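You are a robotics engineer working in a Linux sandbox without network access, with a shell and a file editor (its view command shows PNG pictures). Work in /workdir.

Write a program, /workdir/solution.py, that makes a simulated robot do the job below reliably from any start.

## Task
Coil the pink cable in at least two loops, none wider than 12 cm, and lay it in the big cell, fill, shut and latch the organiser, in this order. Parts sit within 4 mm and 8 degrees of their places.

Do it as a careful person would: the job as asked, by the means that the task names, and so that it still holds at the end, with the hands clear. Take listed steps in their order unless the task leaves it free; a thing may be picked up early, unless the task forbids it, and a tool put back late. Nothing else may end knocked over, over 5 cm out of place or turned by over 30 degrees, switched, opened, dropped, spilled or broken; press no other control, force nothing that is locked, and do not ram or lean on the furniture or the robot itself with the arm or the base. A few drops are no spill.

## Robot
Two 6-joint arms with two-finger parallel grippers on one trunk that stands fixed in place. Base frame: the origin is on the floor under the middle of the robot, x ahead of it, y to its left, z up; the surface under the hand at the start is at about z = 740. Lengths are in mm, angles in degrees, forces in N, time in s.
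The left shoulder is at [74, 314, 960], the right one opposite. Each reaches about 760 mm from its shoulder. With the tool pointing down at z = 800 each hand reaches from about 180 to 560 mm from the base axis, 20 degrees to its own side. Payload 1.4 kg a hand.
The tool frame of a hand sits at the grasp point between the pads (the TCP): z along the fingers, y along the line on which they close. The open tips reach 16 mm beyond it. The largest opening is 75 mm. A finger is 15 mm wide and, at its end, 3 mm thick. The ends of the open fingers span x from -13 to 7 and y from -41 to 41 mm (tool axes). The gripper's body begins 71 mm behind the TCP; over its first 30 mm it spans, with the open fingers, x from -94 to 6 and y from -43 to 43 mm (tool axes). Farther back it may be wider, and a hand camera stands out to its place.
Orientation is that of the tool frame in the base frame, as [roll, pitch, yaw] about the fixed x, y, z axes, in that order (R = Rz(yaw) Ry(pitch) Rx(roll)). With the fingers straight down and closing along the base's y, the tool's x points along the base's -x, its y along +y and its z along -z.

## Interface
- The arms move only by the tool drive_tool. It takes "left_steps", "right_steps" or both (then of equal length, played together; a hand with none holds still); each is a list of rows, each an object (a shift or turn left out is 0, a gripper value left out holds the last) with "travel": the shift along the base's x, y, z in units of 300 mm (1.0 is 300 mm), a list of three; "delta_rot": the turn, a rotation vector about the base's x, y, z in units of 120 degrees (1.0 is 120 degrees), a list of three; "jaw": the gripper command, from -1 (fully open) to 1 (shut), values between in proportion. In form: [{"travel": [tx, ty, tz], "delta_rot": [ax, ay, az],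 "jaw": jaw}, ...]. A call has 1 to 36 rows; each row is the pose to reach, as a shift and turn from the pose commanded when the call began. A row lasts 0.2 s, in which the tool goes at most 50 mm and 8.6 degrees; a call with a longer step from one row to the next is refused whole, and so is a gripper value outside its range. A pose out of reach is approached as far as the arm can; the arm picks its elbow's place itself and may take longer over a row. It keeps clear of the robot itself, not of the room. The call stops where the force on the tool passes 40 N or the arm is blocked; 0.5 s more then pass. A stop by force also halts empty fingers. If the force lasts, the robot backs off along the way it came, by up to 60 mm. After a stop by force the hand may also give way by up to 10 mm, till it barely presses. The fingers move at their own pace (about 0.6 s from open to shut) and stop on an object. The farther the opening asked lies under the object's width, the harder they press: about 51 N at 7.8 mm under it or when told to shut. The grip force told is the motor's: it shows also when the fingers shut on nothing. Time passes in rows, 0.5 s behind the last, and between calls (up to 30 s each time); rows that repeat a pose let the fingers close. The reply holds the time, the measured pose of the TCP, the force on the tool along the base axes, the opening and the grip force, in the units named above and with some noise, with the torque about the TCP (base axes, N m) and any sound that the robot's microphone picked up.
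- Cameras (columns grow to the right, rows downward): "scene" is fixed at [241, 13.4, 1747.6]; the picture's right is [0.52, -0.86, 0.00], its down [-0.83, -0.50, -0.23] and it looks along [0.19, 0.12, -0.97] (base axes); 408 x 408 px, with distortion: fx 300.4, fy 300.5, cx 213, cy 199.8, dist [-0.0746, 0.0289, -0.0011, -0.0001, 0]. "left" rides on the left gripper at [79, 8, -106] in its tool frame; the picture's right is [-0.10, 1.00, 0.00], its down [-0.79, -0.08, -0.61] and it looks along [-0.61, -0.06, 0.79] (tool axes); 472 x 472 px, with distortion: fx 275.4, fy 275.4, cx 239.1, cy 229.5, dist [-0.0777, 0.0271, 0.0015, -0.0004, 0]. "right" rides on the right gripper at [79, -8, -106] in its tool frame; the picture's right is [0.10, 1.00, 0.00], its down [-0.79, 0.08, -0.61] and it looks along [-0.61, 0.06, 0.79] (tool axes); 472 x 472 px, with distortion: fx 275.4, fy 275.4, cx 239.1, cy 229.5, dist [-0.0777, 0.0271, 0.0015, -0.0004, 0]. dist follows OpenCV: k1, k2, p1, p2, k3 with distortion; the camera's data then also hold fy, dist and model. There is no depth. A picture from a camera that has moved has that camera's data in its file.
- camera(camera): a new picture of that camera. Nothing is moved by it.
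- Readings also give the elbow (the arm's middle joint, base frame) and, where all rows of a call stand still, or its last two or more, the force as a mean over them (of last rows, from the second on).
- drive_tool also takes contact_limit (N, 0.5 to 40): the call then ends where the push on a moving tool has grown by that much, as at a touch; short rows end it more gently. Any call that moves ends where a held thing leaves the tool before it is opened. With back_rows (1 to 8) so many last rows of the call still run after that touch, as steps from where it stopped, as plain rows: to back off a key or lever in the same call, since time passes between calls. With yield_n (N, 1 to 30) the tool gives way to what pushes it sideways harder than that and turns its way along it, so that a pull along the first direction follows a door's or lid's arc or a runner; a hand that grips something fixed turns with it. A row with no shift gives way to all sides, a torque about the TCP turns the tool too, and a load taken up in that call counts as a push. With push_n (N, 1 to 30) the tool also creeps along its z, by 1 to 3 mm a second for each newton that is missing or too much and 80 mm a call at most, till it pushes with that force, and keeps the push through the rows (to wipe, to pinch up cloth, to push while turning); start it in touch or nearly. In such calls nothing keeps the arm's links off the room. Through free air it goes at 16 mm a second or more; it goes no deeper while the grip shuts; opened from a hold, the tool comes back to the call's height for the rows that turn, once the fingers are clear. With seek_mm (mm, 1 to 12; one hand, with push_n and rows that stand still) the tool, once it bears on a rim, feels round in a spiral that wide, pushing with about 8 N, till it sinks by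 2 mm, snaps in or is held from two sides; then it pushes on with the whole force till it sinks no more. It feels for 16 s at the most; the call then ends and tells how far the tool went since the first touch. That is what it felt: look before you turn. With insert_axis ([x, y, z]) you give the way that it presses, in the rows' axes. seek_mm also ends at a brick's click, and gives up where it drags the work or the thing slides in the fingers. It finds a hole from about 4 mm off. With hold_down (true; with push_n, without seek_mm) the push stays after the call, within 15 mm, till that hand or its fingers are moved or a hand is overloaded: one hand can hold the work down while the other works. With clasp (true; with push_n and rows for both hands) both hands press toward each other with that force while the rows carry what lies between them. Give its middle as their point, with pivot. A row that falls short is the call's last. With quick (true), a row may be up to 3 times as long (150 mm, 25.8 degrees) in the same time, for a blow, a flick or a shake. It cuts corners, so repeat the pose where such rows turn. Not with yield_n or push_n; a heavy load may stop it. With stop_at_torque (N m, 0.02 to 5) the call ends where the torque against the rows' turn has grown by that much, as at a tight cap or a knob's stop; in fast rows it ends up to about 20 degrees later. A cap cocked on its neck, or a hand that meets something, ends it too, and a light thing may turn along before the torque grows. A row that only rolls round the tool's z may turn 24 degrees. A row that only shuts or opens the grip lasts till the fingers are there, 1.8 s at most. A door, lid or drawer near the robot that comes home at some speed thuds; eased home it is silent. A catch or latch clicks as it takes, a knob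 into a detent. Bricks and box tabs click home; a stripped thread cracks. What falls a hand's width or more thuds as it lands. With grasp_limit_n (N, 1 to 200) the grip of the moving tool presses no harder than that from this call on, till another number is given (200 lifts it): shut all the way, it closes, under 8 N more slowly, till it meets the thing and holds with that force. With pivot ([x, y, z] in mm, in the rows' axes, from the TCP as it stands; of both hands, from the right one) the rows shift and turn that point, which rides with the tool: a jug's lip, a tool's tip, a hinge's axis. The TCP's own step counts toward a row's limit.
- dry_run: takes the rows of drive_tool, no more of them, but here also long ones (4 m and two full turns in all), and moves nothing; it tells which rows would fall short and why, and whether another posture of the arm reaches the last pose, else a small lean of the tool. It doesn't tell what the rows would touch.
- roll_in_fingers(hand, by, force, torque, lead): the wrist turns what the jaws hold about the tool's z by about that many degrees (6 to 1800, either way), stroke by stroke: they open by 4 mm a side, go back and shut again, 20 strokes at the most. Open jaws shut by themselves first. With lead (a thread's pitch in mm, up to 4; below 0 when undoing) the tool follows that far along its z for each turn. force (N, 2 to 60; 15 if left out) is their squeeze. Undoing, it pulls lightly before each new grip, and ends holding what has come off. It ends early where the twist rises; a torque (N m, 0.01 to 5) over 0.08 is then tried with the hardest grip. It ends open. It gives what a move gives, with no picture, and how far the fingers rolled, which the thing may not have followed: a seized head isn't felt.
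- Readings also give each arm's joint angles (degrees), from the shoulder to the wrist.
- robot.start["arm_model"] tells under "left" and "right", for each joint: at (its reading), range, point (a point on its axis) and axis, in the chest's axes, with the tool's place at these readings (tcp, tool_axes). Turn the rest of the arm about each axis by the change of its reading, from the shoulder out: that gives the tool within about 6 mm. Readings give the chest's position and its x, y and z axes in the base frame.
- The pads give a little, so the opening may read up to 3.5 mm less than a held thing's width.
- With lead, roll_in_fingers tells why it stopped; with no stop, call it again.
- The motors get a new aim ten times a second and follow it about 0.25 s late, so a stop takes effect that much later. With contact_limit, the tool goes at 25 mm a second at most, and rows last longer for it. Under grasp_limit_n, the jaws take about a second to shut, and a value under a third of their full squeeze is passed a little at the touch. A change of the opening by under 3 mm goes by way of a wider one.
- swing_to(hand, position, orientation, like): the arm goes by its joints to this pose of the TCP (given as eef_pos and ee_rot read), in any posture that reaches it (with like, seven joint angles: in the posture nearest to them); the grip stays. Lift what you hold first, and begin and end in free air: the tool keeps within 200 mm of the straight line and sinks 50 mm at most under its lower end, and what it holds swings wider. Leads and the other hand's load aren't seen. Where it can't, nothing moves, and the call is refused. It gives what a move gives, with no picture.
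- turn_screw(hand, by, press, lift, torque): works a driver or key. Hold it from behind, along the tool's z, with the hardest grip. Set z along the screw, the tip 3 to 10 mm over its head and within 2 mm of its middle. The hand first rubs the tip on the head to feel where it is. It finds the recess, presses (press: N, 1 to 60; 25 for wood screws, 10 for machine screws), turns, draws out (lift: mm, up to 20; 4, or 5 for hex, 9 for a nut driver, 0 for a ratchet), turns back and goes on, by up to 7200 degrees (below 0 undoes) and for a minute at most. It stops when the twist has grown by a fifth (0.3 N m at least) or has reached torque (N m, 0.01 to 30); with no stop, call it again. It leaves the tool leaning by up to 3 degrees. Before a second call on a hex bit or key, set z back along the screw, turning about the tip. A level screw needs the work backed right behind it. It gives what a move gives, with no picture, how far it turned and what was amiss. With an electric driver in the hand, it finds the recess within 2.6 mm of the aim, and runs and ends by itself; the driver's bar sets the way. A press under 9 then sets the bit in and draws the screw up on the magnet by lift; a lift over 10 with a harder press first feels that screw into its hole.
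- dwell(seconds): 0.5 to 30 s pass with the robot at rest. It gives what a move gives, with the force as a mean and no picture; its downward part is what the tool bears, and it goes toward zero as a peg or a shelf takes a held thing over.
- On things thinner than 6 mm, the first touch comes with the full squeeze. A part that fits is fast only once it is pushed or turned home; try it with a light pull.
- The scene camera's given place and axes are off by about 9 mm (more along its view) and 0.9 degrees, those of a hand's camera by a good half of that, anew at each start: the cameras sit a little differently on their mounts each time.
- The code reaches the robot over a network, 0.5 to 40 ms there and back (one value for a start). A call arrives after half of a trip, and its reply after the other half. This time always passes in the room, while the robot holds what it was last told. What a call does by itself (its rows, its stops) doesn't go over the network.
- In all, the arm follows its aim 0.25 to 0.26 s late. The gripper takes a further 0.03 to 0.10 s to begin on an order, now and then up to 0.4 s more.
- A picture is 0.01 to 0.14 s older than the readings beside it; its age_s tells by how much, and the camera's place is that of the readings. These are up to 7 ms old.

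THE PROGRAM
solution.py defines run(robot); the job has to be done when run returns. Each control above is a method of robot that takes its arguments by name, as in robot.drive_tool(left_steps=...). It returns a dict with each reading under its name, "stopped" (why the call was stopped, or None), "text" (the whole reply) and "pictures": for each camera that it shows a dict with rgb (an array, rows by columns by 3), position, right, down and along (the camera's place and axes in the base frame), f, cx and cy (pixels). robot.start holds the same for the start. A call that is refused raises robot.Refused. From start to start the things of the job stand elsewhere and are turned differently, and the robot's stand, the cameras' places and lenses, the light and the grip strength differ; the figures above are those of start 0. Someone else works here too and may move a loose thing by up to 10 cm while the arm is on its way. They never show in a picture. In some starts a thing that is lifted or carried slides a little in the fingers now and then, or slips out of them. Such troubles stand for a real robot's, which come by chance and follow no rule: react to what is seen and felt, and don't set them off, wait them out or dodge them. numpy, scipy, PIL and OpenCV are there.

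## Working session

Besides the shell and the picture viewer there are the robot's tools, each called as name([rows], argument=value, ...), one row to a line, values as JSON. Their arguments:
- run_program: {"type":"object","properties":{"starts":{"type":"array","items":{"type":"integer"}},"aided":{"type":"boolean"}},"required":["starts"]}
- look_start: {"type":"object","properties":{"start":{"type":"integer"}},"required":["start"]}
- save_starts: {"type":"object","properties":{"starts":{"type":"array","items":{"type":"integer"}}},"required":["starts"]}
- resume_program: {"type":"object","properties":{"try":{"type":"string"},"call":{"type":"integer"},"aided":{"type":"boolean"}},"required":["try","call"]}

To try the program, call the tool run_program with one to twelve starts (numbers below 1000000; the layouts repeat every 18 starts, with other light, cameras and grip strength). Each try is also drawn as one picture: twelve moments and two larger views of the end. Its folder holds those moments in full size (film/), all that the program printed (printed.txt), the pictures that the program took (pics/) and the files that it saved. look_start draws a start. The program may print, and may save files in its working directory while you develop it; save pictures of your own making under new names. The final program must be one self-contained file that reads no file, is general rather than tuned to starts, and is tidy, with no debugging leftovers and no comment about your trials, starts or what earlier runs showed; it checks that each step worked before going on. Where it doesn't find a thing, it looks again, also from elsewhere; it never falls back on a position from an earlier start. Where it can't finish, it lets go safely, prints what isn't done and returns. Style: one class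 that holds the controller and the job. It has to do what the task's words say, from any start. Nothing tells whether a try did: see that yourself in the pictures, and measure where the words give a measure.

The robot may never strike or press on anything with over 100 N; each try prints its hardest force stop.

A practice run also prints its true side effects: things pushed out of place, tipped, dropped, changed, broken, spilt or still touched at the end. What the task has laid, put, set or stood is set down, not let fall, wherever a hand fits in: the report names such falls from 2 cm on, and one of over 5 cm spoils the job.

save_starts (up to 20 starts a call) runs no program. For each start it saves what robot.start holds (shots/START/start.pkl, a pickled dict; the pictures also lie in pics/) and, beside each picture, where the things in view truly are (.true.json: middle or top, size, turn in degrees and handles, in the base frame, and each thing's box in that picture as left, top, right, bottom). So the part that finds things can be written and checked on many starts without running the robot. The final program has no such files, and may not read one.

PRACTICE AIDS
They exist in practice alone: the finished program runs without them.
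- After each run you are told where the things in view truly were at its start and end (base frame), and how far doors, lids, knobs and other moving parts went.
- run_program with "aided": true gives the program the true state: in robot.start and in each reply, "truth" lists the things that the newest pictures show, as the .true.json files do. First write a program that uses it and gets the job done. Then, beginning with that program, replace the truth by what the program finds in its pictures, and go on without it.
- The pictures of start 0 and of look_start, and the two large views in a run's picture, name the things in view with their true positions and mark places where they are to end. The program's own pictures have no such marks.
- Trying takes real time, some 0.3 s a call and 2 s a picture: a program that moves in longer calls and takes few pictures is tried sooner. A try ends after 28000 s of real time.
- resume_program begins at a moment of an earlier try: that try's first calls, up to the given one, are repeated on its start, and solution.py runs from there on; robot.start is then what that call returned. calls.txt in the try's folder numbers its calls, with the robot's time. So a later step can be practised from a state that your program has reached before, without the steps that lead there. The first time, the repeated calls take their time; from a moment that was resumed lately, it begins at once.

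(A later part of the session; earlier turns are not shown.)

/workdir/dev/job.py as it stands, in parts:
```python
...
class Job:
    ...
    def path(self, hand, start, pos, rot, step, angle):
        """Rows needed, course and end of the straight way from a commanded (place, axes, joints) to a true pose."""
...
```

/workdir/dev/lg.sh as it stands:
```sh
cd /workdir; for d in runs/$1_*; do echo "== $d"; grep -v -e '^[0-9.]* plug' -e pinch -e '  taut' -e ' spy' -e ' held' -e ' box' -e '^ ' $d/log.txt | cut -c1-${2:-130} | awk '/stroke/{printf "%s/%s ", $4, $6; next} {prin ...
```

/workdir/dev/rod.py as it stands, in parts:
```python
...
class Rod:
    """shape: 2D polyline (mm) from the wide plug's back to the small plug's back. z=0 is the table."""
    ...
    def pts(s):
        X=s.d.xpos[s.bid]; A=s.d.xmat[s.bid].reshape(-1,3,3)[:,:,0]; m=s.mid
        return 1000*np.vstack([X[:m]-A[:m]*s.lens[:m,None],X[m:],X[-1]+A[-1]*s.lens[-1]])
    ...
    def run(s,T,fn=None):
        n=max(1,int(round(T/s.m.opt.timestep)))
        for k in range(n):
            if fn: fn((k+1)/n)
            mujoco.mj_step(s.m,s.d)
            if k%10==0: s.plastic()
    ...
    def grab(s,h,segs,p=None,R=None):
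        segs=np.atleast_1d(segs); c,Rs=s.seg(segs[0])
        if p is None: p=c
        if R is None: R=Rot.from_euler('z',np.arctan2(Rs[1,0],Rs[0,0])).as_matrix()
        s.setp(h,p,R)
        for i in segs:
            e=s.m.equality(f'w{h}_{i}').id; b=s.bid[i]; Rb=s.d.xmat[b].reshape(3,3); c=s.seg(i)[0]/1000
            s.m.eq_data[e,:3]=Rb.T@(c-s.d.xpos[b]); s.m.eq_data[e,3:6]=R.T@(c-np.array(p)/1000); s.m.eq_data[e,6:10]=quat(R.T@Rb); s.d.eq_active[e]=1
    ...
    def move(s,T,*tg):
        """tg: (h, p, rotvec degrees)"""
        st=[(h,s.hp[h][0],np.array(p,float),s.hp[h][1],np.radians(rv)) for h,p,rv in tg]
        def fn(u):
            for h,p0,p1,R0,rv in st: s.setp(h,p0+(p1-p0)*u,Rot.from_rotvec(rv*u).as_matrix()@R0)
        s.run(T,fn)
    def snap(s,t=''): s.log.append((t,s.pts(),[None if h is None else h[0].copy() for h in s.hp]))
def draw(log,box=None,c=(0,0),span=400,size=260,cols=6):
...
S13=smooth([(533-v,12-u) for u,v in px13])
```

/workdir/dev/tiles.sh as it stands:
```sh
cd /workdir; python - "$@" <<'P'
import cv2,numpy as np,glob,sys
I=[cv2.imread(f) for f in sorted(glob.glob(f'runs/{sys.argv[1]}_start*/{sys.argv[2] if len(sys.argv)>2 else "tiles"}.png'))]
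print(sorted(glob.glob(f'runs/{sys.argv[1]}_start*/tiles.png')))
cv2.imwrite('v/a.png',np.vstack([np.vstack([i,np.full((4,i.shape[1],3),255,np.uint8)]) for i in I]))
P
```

```bash
cd /workdir; sh dev/lg.sh 043; sh dev/tiles.sh 043
```

```text
== runs/043_start2
40.3 variant False 3 45 38 0.035
95.9 turned 864 [1.0, -3.6, -1.7] 14.1
120.2 turned 818 [-0.3, -2.9, -0.3] 0.6
141.4 turned 721 [0.9, -4.2, 0.7] 0.6
147.2 HOOK -1
150.8 hover -0.23900156681906992 4 [ 2.8 -2.4  3.2]
180.2   slack 952 [1, 0, 0, 0, -2, -1, 0, 0, -1, 1, 0, 1, 1, 1, 1, 3, 1, 2, 3, 0, 0, 0, -1, -1, 0, 0, 0, 1, 1, 0]
180.2 wound False
== runs/043_start20
39.4 variant True 3 48 38 0.035
93.8 turned 868 [0.1, -4.0, -0.2] 9.7
113.3 turned 836 [0.7, -2.7, 0.0] 1.3
133.2 turned 772 [1.3, -3.0, -0.9] 1.0
140.7 HOOK 1
144.1 hover 0.1831251905400677 4 [3.3 0.4 1.5]
658/26 610/47 591/19 556/36 531/25 507/24 215.3    opening 5.0
485/22 226.2    opening 4.9
467/18 237.0    opening 2.4
425/43 246.6    opening 9.8
407/17 258.0    opening 4.8
387/20 269.2    opening 5.0
269.9 short: 7 ["left joints allow a turn about the tool's z of: [20.0, -220.0]", "right joints allow a turn about the tool's z of
402/-15 357/45 371/-14 397/-26 365/32 332.9    opening 1.6
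320/46 371/-51 374/-4 372.8 short: 4 ["left joints allow a turn about the tool's z of: [20.0, -220.0]", "right joints allow a turn about the tool's z of
367/7 388/-21 367/22 374/-8 385/-11 329/57 442.2    opening 4.9
371/-42 458.7 wound False
== runs/043_start38
40.4 variant False 4 45 38 0.035
97.7 turned 866 [1.0, -4.9, -0.5] 14.1
105.4 Traceback (most recent call last):
IndexError: index -1 is out of bounds for axis 0 with size 0

== runs/043_start59
39.6 variant True 4 48 38 0.035
96.0 turned 873 [1.0, -3.0, -0.8] 9.9
116.2 turned 840 [0.8, -3.9, 0.3] 0.5
136.4 turned 784 [1.0, -3.5, 0.1] 0.5
155.7 turned 736 [0.8, -3.6, -0.8] 1.2
163.3 HOOK 1
166.9 hover 5.111485315023401 4 [ 3.8 -1.   1.7]
197.2   slack 960 [2, 0, 0, 0, 1, 1, 1, 2, 2, 2, 1, 2, 0, 0, 1, 0, 0, 1, 2, 2, 2, 1, 2, 2, 1, 0, 2, 1, 2, 1, 1]
197.2 wound False
== runs/043_start79
40.5 variant False 3 55 46 0.025
96.7 turned 875 [0.4, -4.8, -0.2] 14.4
119.8 turned 812 [0.1, -1.4, -0.2] 1.1
140.6 turned 714 [2.4, -4.5, -0.2] 0.8
146.4 HOOK -1
150.0 hover -0.39704754751539895 4 [ 3.6 -0.2  3.5]
630/31 634/-4 630/5 646/-16 699/-53 636/62 637/0 638/-2 265.2 short: 3 ["left joints allow a turn about the tool's z of: [10.0, -230.0]", "right joints allow a turn about the tool's z of
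640/-2 585/55 586/-1 326.8   slack 948 [0, 0, -1, 1, 1, 0, 1, 0, 2, 2, 2, 3, 4, -5, -6, -7, -6, -6, -5, -5, -6, -6, -6, -6, -6, -6, -7, -6, -8, -8, -7,
326.8 wound False
== runs/043_start97
40.6 variant False 2 45 38 0.035
96.5 turned 874 [0.2, -3.4, 0.5] 14.5
120.0 turned 821 [0.7, -3.0, 0.4] 0.8
125.7 HOOK -1
129.6 hover 12.983144588394566 4 [ 4.6 -0.8  6.3]
155.1   slack 951 [1, 1, 1, 1, 1, 1, 1, 1, 1, 1, 1, 1, 1, 2, 1, 2, 1, 2, 2, 2, 2, 2, 2, 2, 1]
155.1 wound False
['runs/043_start2/tiles.png', 'runs/043_start20/tiles.png', 'runs/043_start59/tiles.png', 'runs/043_start79/tiles.png', 'runs/043_start97/tiles.png']
```

View /workdir/v/a.png

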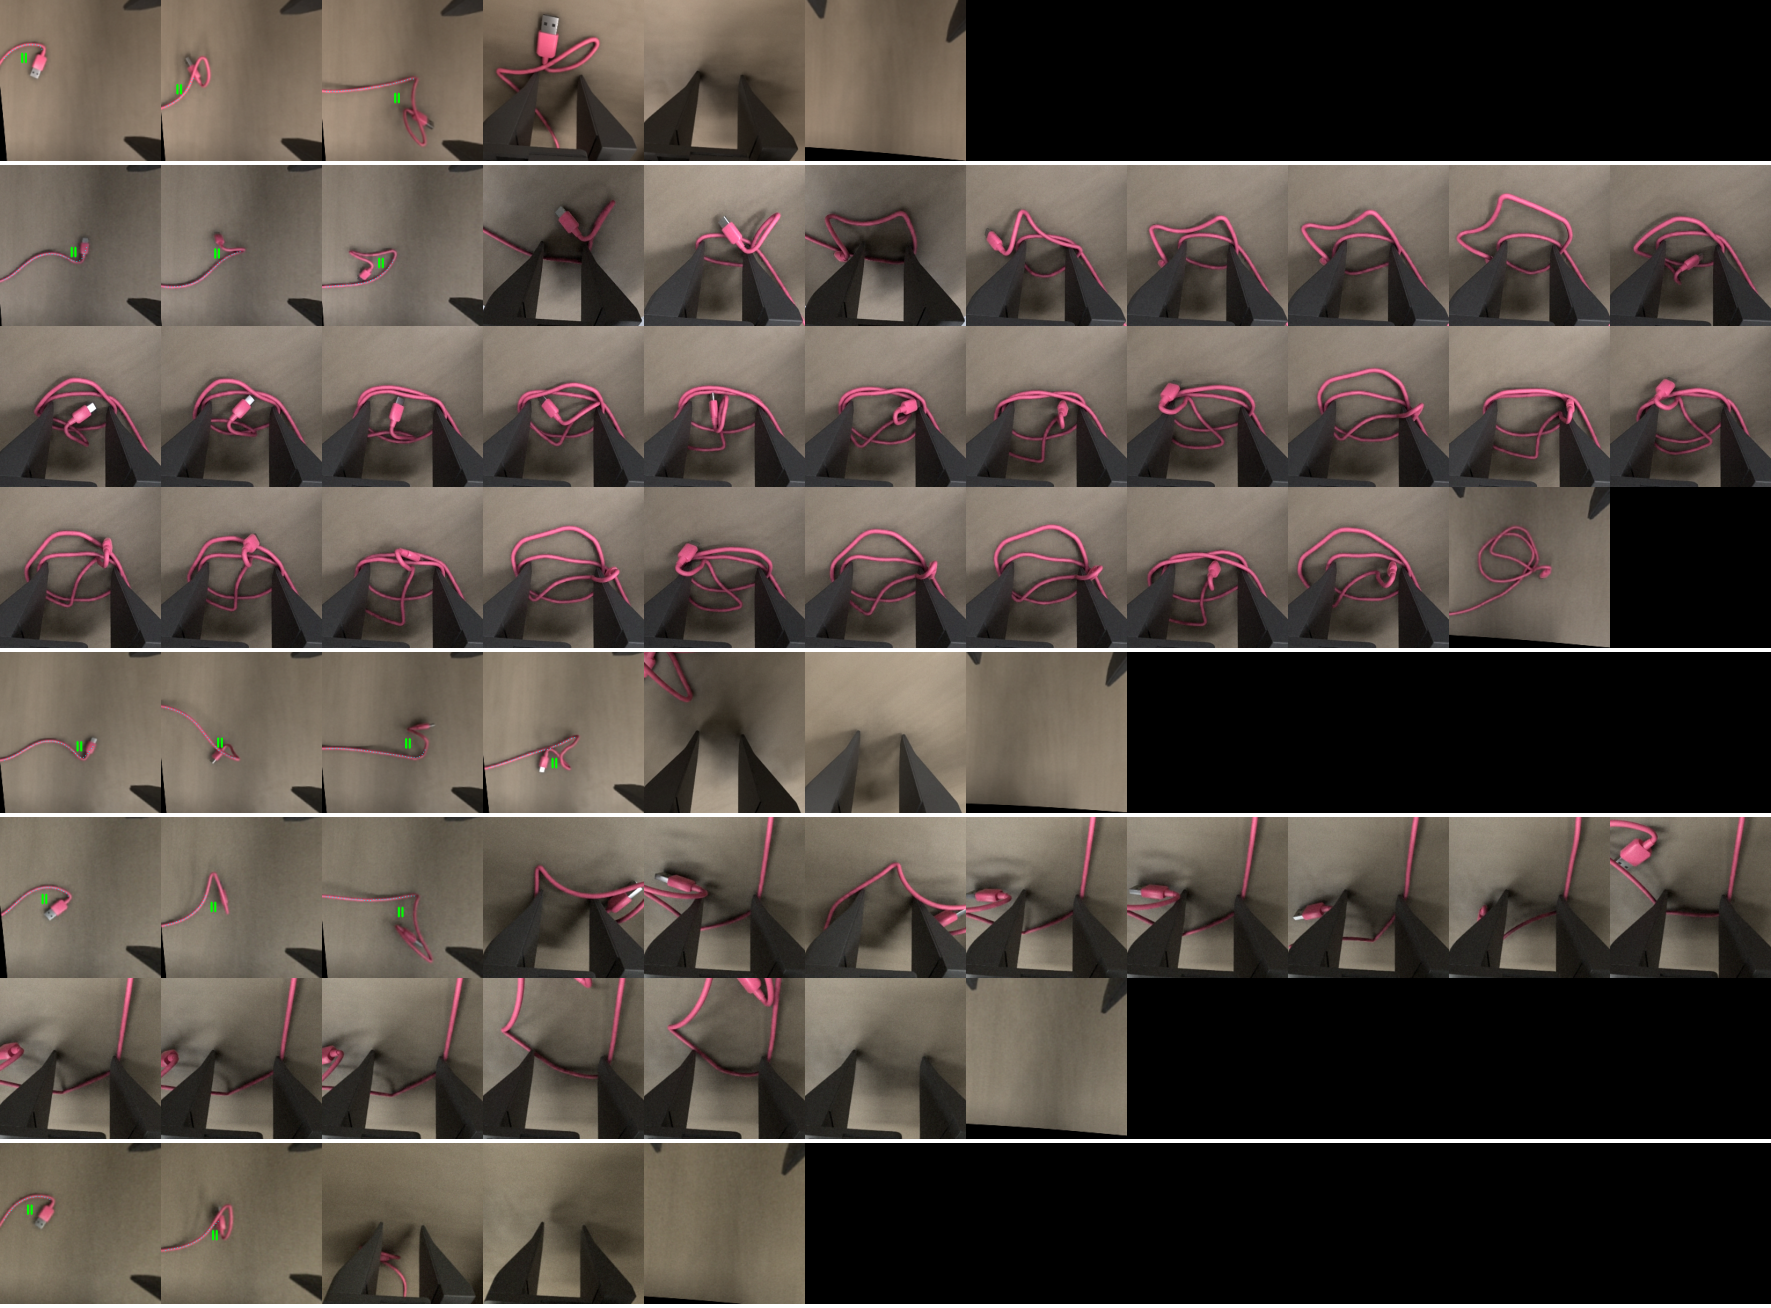

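```bash
cd /workdir
grep short runs/043_start20/log.txt | cut -c1-420; cat dev/t_fb.py; cat dev/rod.py; ls runs | grep -e 037 -e 035; sh dev/tiles.sh 037
```

```text
269.9 short: 7 ["left joints allow a turn about the tool's z of: [20.0, -220.0]", "right joints allow a turn about the tool's z of: [200.0, -50.0]", 'stops so far: 1, the hardest at 120 N', 'stopped in row 2 (right hand): the force on the tool passed its limit at 120 N (the readings are from after the stop); the commanded pose is now the measured one']
372.8 short: 4 ["left joints allow a turn about the tool's z of: [20.0, -220.0]", "right joints allow a turn about the tool's z of: [80.0, -160.0]", 'stops so far: 2, the hardest at 120 N', 'stopped in row 8 (right hand): the force on the tool passed its limit at 40 N (the readings are from after the stop); the commanded pose is now the measured one']

def raw(s, hand, box=(90, 390)):
    v = s.picture(hand); a, b = box; im = cv2.resize(np.uint8(np.clip(v['rgb'][a:b, a:b, ::-1] * 1.4, 0, 255)), (241, 241), interpolation=cv2.INTER_AREA)
    s.tiles = getattr(s, 'tiles', []) + [im]
    tiles = s.tiles + [np.zeros_like(s.tiles[0])] * (-len(s.tiles) % 7)
    cv2.imwrite('tiles.png', np.vstack([np.hstack(tiles[k:k + 7]) for k in range(0, len(tiles), 7)]))
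def clearance(s, point):
    d = np.asarray(point)[..., :2] - s.box[:2]
    left, back = d @ heading(s.box[2] + 90), d @ heading(s.box[2])
    return np.hypot(np.maximum(np.abs(left - 33) - 102, 0), np.maximum(np.abs(back - 70) - 142, 0))
def handspot(s):
    c = [np.array([x, y], float) for x in range(360, 420, 10) for y in range(-330, -40, 10)]
    c = [p for p in c if clearance(s, p + np.outer([0, 60, 120], heading(-90))).min() > 50 and p[1] < s.box[1]]
    return min(c, key=lambda p: np.linalg.norm(p - [60, 300]))
def test(s, robot):
    import os
    views = s.survey()
    pickle.dump(dict(views=views, error=s.error, box=s.box, start={k: v for k, v in robot.start.items() if k != 'pictures'}), open('cal.pkl', 'wb'))
    low, angle, gap, adv = [(70, 70, 20, 14), (55, 60, 13, 14), (85, 60, 27, 16), (70, 40, 20, 12)][int(os.getcwd().split('start')[-1]) // 18 % 4]
    s.note('variant', low, angle, gap, adv)
    plug = s.find_plug('right', [(420, -200), (480, -360), (480, -60)], lambda p: p[2] < 13.5)
    s.take_plug('right', plug)
    spot = np.array([320., -70]); rot = facing(100)
    pos = s.resting('right', spot, rot, 32, TABLE + 4)
    s.move('right', pos + [0, 0, 40], rot); s.move('right', pos, step=12)
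    s.grip('right', 22, hold=2); s.rise('right', 850)
    s.move('right', [330, -420, 900], facing(-20))
    plug = s.find_plug('left', [spot, spot + [30, 0], spot + [0, -40], spot + [-30, 20]], lambda p: np.linalg.norm(p[0] - spot) < 90 and p[2] < 14)
    s.note(plug)
    if not s.take_plug('left', plug, 180): return s.note('no left')
    L0 = np.array([390., -50])
    s.move('left', *s.anchor(np.r_[L0, 800], -110, 30)); s.move('left', *s.anchor(np.r_[L0, 785], -110, 48), step=20)
    view = s.look('right', L0 + [-30, -150], yaw=0, height=930)
    top = s.pink_map(view, L0 + [-50, -100], 220); pink = np.argwhere(np.nan_to_num(top) > 0.5) - 220 + L0 + [-50, -100]
    point, course = s.trailing(view, 170)
    near = pink[np.linalg.norm(pink - point, axis=1) < 14]; point = near.mean(0)
    s.note('strand', point, course)
    rot = facing(np.clip(course + 40, -60, -10))
    pos = s.resting('right', point, rot, 70, TABLE)
    if not (s.move('right', pos + [0, -60, 70], rot, jaw=70) and s.move('right', pos + [0, 0, 35], rot) and s.move('right', pos + [0, 0, 9], step=20)): return
    lag = np.clip(s.pose('right')[0] - s.target['right'][0], -8, 8)
    for deeper in (4, 8, 12):
        s.move('right', pos - lag - [0, 0, deeper], step=5, hold=1)
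        above = s.pose('right')[0][2] - pos[2]
        if above + deeper > 2.0: break
    s.level['right'] += np.clip(above, -4, 4)
    s.grip('right', gap, hold=2)
    floor = s.target['right'][0][2] + 1
    s.note('slot', point, course, lag, above, deeper, floor); raw(s, 'right')
    pickle.dump(dict(error=s.error, box=s.box, level=s.level), open('state.pkl', 'wb')); s.note('BOTH')
    bench = np.array([400., -400])
    end = np.array([400., 500]); us = np.linspace(0, 1, 900)
    Ss = point + (bench - point) * np.minimum(1, 3 * us)[:, None]; Ps = L0 + (end - L0) * us[:, None]
    Ps = np.c_[Ps, 750 + 0.17 * np.linalg.norm(Ps - Ss, axis=1)]
    ds = np.linalg.norm(Ps - np.c_[Ss, 742 + 0 * us], axis=1)
    def pair(d, beta):
        k = min(np.searchsorted(ds, d), 899); S, P, u = Ss[k], Ps[k], us[k]; pull = bearing(P[:2] - S)
        return {'right': (np.r_[S, floor + 2], facing(min(pull - 180 + beta, s.radial('right', S) + 108))), 'left': s.anchor(P, min(pull - 180, -110 + 40 * u), 48 * (1 - u))}
    d, n = ds[0] + 15, 0
    s.drive(pair(d, low))
    while s.span() < 835 and d < 880:
        goals = []
        for _ in range(2):
            goals += [pair(d + 0.3 * adv, low), pair(d + 0.6 * adv, low + angle), pair(d + adv, low + angle)]
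            d += adv
        ok = s.drive(*goals, quick=True, angle=24.5)
        lag = d - s.span()
        if lag > 45: d -= 0.5 * (lag - 45) + adv
        low = np.clip(low + np.clip(0.8 * (20 - lag), -12, 8), 30, 125)
        if n % 2 == 0 or not ok: s.note('draw', round(d), round(s.span()), round(lag), 'low', round(low), s.reply['left_ft_force'])
        if n % 6 == 4: raw(s, 'right')
        n += 1
        if not ok or n > 45: return
    s.grip('right', 0, hold=3); s.note('DRAWN', s.span(), s.opening('right'))
    pickle.dump(dict(error=s.error, box=s.box, level=s.level), open('state.pkl', 'wb'))
    s.move('left', *s.anchor([400, 420, 840], -90, 0), step=20)
    R = 45; S = bench + [-20, 10]
    def roll(S, y0):
        s.move('right', s.target['right'][0] + [0, 0, 10])
        s.drive(*[{'right': (np.r_[S + [R, R * np.radians(th) * 0.6] + R * heading(180 + th), floor + 14], facing(y0 + th))} for th in np.arange(30, 185 - (y0 + 90), 30.)], step=20)
        s.move('right', s.target['right'][0] - [0, 0, 7], step=10); s.grip('right', 30); s.rise('right', 850)
        v = s.look('right', (410, -330), yaw=0, height=950)
        s.show(v, np.array([410, -320]), 200)
        return v
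    v = roll(S, -90)
    for k in range(2):
        top = s.pink_map(v, np.array([410, -320]), 200); pink = np.argwhere(np.nan_to_num(top) > 0.5) - 200 + np.array([410, -320])
        row = pink[np.abs(pink[:, 1] - (pink[:, 1].min() + 75)) < 2]
        if not len(row): break
        S = row[row[:, 0] < row[:, 0].min() + 6].mean(0)
        s.note('regrip', S, s.pinch('right', S, facing(-90), 30))
        s.move('left', *s.anchor([400, 340 - 110 * k, 840], -90, 0), step=20)
        v = roll(S, -90)
    for y, yaw in ((60, -100), (-40, -130), (-130, -160)):
        s.move('left', *s.anchor((380, y, 860), yaw, 0), step=20)
        if y < -100: s.move('right', [330, -480, 950], facing(-20)); s.move('left', *s.anchor((380, y, 755), yaw, 0), step=20); s.grip('left', 40); s.park('left')
    v = s.look('right', (370, -260), yaw=0, height=980)
    if v: s.show(v, np.array([400, -260]), 220)
import numpy as np, mujoco, cv2
from scipy.spatial.transform import Rotation as Rot
from scipy.interpolate import splprep, splev
def resample(P,n):
    P=np.asarray(P,float); s=np.r_[0,np.cumsum(np.linalg.norm(np.diff(P,axis=0),axis=1))]
    t=np.linspace(0,s[-1],n); return np.c_[[np.interp(t,s,P[:,k]) for k in range(P.shape[1])]].T
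def smooth(P,n=400):
    t,u=splprep(np.asarray(P,float).T,s=0); return np.array(splev(np.linspace(0,1,n),t)).T
def quat(R): return Rot.from_matrix(R).as_quat()[[3,0,1,2]]
class Rod:
    """shape: 2D polyline (mm) from the wide plug's back to the small plug's back. z=0 is the table."""
    def __init__(s,shape,Lgb=80,gj=0.7,mu=0.6,mub=0.4,ky=1/45,mw=0.2,ms=0.08,n=44,L=885,box=None,dt=0.002,keep=1.0):
        P=resample(shape,n+1); e=np.diff(P,axis=0); a=np.unwrap(np.arctan2(e[:,1],e[:,0]))
        a=np.r_[a[0],a,a[-1]]; l=L/n/1000; rho=0.02; EI=rho*9.81*(Lgb/1000)**3; s.EI=EI
        s.n=n; s.l=l; s.ky=ky*1000*l
        lens=np.r_[0.038,np.full(n,l),0.028]; s.lens=lens; mid=(n+2)//2; s.mid=mid
        k=EI/l; dmp=k*0.02; arm=max(k*dt*dt*1.0,2e-8)
        def geom(i,sg):
            c=sg*lens[i]/2
            if i==0: return f'<geom type="box" pos="{c} 0 0" size="0.019 0.0075 0.004" mass="{mw*rho}"/>'
            if i==n+1: return f'<geom type="box" pos="{c} 0 0" size="0.014 0.0055 0.003" mass="{ms*rho}"/>'
            return f'<geom type="capsule" fromto="0 0 0 {sg*lens[i]} 0 0" size="0.0019" mass="{rho*l}"/>'
        def J(i): return ''.join(f'<joint name="{ax}{i}" axis="{v}" stiffness="{k*g}" damping="{dmp*g}" armature="{arm}"/>' for ax,v,g in (('z','0 0 1',1),('y','0 1 0',1),('x','1 0 0',gj)))
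        fw=''.join(f'<body name="b{i}" pos="{lens[i-1]} 0 0">{J(i)}{geom(i,1)}' for i in range(mid+1,n+2))+'</body>'*(n+1-mid)
        bw=''.join(f'<body name="b{i}" pos="{0 if i==mid-1 else -lens[i+1]} 0 0">{J(i)}{geom(i,-1)}' for i in range(mid-1,-1,-1))+'</body>'*mid
        B=''
        if box is not None:
            w=lambda x,y,sx,sy,z=.0135,sz=.0135: f'<geom type="box" pos="{x} {y} {z}" size="{sx} {sy} {sz}" friction="{mub}" priority="2" contype="1" conaffinity="0"/>'
            B=f'<body pos="{box[0]/1000} {box[1]/1000} 0" euler="0 0 {box[2]}">'+w(0,.0335,.064,.1015,-.003,.005)+w(.063,.0335,.001,.1015)+w(-.063,.0335,.001,.1015)+w(0,-.067,.064,.001)+w(0,.067,.064,.001)+w(0,.134,.064,.001)+w(0,.1,.001,.033)+w(.031,.1,.028,.028,.012,.01)+\
              f'<geom type="box" pos="0.131 .0335 .0165" euler="0 8.4 0" size=".065 .1015 .002" friction="{mub}" priority="2" contype="1" conaffinity="0"/></body>'
        H=''.join(f'<body name="h{h}" mocap="true" pos="0 0 2"/>'+''.join(f'<body name="f{h}{j}" mocap="true" pos="0 {j} 3"><geom type="box" size="0.005 0.002 0.03" pos="0 0 0.03" friction="0.8" priority="3" contype="1" conaffinity="0"/></body>' for j in (0,1)) for h in (0,1))
        E=''.join(f'<weld name="w{h}_{i}" body1="h{h}" body2="b{i}" active="false" solref="0.004 1" solimp="0.999 0.9999 0.001" torquescale="0.05"/>' for h in (0,1) for i in range(n+2))
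        xml=f'''<mujoco><option timestep="{dt}" integrator="implicitfast" cone="elliptic" impratio="10" tolerance="1e-6" iterations="20" jacobian="sparse"/>
<default><geom friction="{mu}" solref="0.005 1" solimp="0.97 0.995 0.001"/></default>
<worldbody><geom type="plane" size="2 2 .1" priority="1" contype="1" conaffinity="0"/>{B}{H}<body name="b{mid}"><freejoint/>{geom(mid,1)}{fw}{bw}</body></worldbody><equality>{E}</equality></mujoco>'''
        s.m=m=mujoco.MjModel.from_xml_string(xml); s.d=d=mujoco.MjData(m); s.box=box
        s.bid=np.array([m.body(f'b{i}').id for i in range(n+2)])
        ids=[i for i in range(n+2) if i!=mid]
        s.qz=np.array([m.joint(f'z{i}').qposadr[0] for i in ids]); s.qy=s.qz+1; s.qx=s.qz+2
        ang=np.array([a[i]-a[i-1] if i>mid else a[i]-a[i+1] for i in ids])
        d.qpos[s.qz]=ang; m.qpos_spring[s.qz]=ang*keep
        d.qpos[:3]=[*(P[mid-1]/1000),0.004]; d.qpos[3:7]=[np.cos(a[mid]/2),0,0,np.sin(a[mid]/2)]
        s.hand=[None,None]; s.log=[]; s.hp=[None,None]
        s.run(0.3)
    def pts(s):
        X=s.d.xpos[s.bid]; A=s.d.xmat[s.bid].reshape(-1,3,3)[:,:,0]; m=s.mid
        return 1000*np.vstack([X[:m]-A[:m]*s.lens[:m,None],X[m:],X[-1]+A[-1]*s.lens[-1]])
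    def seg(s,i):
        P=s.pts(); return (P[i]+P[i+1])/2, s.d.xmat[s.bid[i]].reshape(3,3).copy()
    def plastic(s):
        q,r=s.d.qpos,s.m.qpos_spring; dz,dy=q[s.qz]-r[s.qz],q[s.qy]-r[s.qy]; n=np.hypot(dz,dy)+1e-9
        f=np.maximum(0,1-s.ky/n); r[s.qz]+=f*dz; r[s.qy]+=f*dy
    def run(s,T,fn=None):
        n=max(1,int(round(T/s.m.opt.timestep)))
        for k in range(n):
            if fn: fn((k+1)/n)
            mujoco.mj_step(s.m,s.d)
            if k%10==0: s.plastic()
    def setp(s,h,p,R):
        s.hp[h]=(np.array(p,float),R); s.d.mocap_pos[3*h]=np.array(p)/1000; s.d.mocap_quat[3*h]=quat(R)
    def grab(s,h,segs,p=None,R=None):
        segs=np.atleast_1d(segs); c,Rs=s.seg(segs[0])
        if p is None: p=c
        if R is None: R=Rot.from_euler('z',np.arctan2(Rs[1,0],Rs[0,0])).as_matrix()
        s.setp(h,p,R)
        for i in segs:
            e=s.m.equality(f'w{h}_{i}').id; b=s.bid[i]; Rb=s.d.xmat[b].reshape(3,3); c=s.seg(i)[0]/1000
            s.m.eq_data[e,:3]=Rb.T@(c-s.d.xpos[b]); s.m.eq_data[e,3:6]=R.T@(c-np.array(p)/1000); s.m.eq_data[e,6:10]=quat(R.T@Rb); s.d.eq_active[e]=1
    def release(s,h):
        s.d.eq_active[h*(s.n+2):(h+1)*(s.n+2)]=0; s.hp[h]=None
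    def move(s,T,*tg):
        """tg: (h, p, rotvec degrees)"""
        st=[(h,s.hp[h][0],np.array(p,float),s.hp[h][1],np.radians(rv)) for h,p,rv in tg]
        def fn(u):
            for h,p0,p1,R0,rv in st: s.setp(h,p0+(p1-p0)*u,Rot.from_rotvec(rv*u).as_matrix()@R0)
        s.run(T,fn)
    def snap(s,t=''): s.log.append((t,s.pts(),[None if h is None else h[0].copy() for h in s.hp]))
def draw(log,box=None,c=(0,0),span=400,size=260,cols=6):
    ims=[]
    for t,P,H in log:
        k=size/span; im=np.full((size+size//2,size,3),245,np.uint8)
        tp=lambda p:(int((size/2-(p[1]-c[1])*k)*16),int((size/2-(p[0]-c[0])*k)*16)); sd=lambda p:(tp(p)[0],int((size*1.5-4-p[2]*k)*16))
        if box is not None:
            R=Rot.from_euler('z',box[2],degrees=True).as_matrix()[:2,:2]
            Q=np.array([[62,66],[62,-66],[-62,-66],[-62,66]])@R.T+box[:2]
            cv2.polylines(im,[np.int32([tp(q) for q in Q])],True,(90,90,90),1,cv2.LINE_AA,4)
            cv2.rectangle(im,sd([0,box[1]+66,27]),sd([0,box[1]-66,0]),(90,90,90),1,cv2.LINE_AA,4)
        for i in np.argsort(P[1:,2]+P[:-1,2]):
            z=(P[i,2]+P[i+1,2])/2; col=(140,60,230) if z<12 else (0,150,230) if z<27 else (200,120,0)
            w=4 if i==0 else 3 if i==len(P)-2 else 1
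            cv2.line(im,tp(P[i]),tp(P[i+1]),col,w,cv2.LINE_AA,4); cv2.line(im,sd(P[i]),sd(P[i+1]),col,w,cv2.LINE_AA,4)
        for h in H:
            if h is not None: cv2.circle(im,tp(h),60,(0,140,0),1,cv2.LINE_AA,4)
        cv2.putText(im,str(t),(3,12),0,0.4,(0,0,0),1); im[:,-1]=0; im[-1]=0; ims.append(im)
    while len(ims)%cols: ims.append(np.zeros_like(ims[0]))
    return np.vstack([np.hstack(ims[r:r+cols]) for r in range(0,len(ims),cols)])
px1=[(292,130),(290,155),(285,180),(268,205),(240,217),(200,221),(160,218),(125,225),(95,245),(78,275),(68,310),(57,410),(64,455),(85,495),(125,522),(170,538),(260,555),(340,565),(400,568),(450,562),(490,548),(520,520),(545,472),(555,420),(558,360),(555,320),(538,287),(510,265),(465,254),(420,240),(396,218),(386,190),(386,160),(390,138)]
S1=smooth([(543-v*.6,-83-u*.6) for u,v in px1])
px13=[(68,138),(55,163),(44,188),(22,202),(0,212),(-17,235),(-14,263),(0,283),(30,314),(62,337),(100,346),(140,342),(200,318),(260,293),(300,272),(320,238),(314,202),(285,178),(235,164),(200,168),(175,187),(155,210),(132,219),(113,210),(109,188),(120,168)]
S13=smooth([(533-v,12-u) for u,v in px13])
035_start13
035_start31
035_start49
035_start67
037_start13
037_start31
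037_start49
037_start67
['runs/037_start31/tiles.png', 'runs/037_start49/tiles.png']
```

View /workdir/v/a.png

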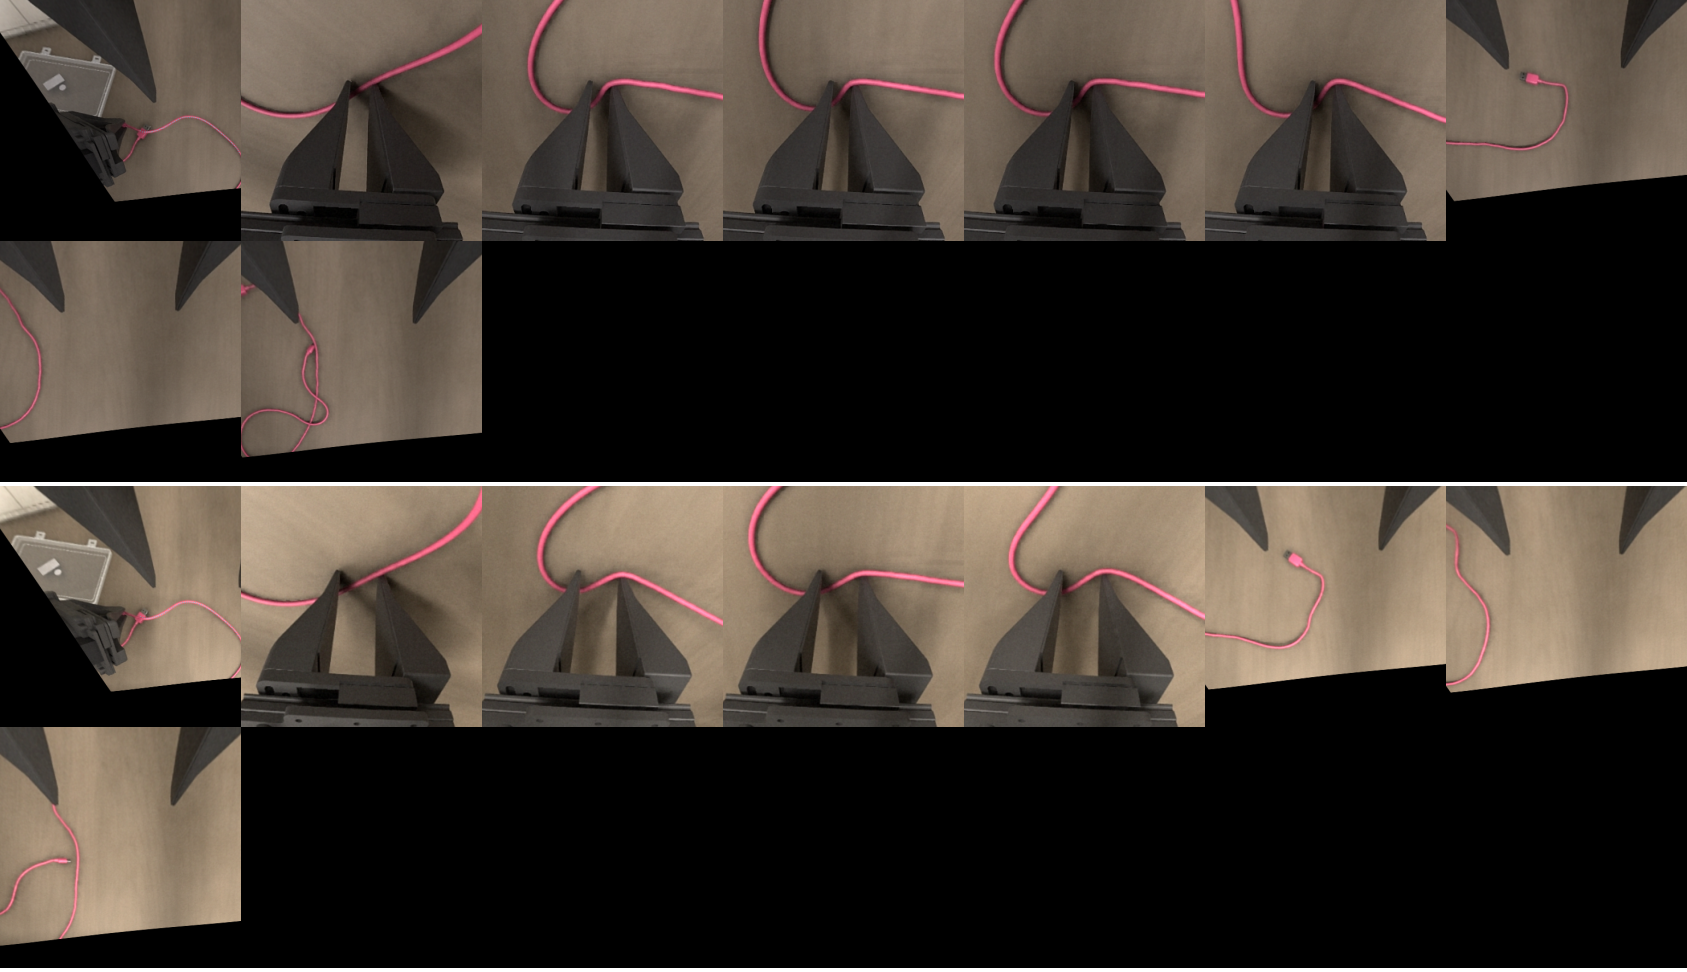

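```bash
cd /workdir
cat > dev/sim_pz.py <<'P'
import sys; sys.path.insert(0,'/workdir/dev')
from rod import *
from multiprocessing import Pool
H=lambda a: np.array([np.cos(np.radians(a)),np.sin(np.radians(a))])
def lobe(phi,gap=45,L=442):
    d=np.interp(phi,(0,90,180,225,270,315,360,450),(120,120,114,92,55,25,0,0))
    r=(L-d)/np.radians(phi+90)
    return np.array([r-56,-d])+r*H(phi-90)+14*H(phi), r
def go(a):
    name,zl,zr,lead,end,kw=a
    S=S13-S13.mean(0)
    s=Rod(S,**{**dict(Lgb=98,gj=1,mu=.65,ky=1/50,mw=.15,ms=.07),**kw})
    s.grab(0,0); s.grab(1,s.n+1)
    P=s.pts(); yl=np.degrees(np.arctan2(*(P[0]-P[1])[1::-1])); yr=np.degrees(np.arctan2(*(P[-1]-P[-2])[1::-1]))
    def to(pl,pr,T):
        nonlocal yl,yr
        a,_=lobe(pl); b,_=lobe(pr)
        s.move(T,(0,[a[0],-a[1],zl],[0,0,-pl-yl]),(1,[b[0],b[1],zr],[0,0,pr-yr])); yl,yr=-pl,pr
    s.move(.4,(0,s.hp[0][0]+[0,0,30],[0,0,0]),(1,s.hp[1][0]+[0,0,30],[0,0,0]))
    to(0,0,1.5); s.snap(name)
    for k,p in enumerate(np.arange(15,end+lead+1,15)):
        to(np.clip(p-lead,0,end),min(p,end),.25)
        if k%4==3 or p>=end+lead: s.snap(int(p))
    s.run(1); s.snap('wait')
    return draw(s.log+[s.log[-1]]*(9-len(s.log)),size=190,span=420,cols=9)
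if __name__=='__main__':
    A=[('a',20,12,0,360,{}),('b',35,12,30,360,{}),('c',50,30,30,360,{}),('d',25,12,60,360,{'gj':.6})]
    cv2.imwrite('/workdir/v/a.png',np.vstack(Pool(2).map(go,A)))
P
time python dev/sim_pz.py
```

```text
real	0m14.405s
user	0m26.548s
sys	0m0.074s
```

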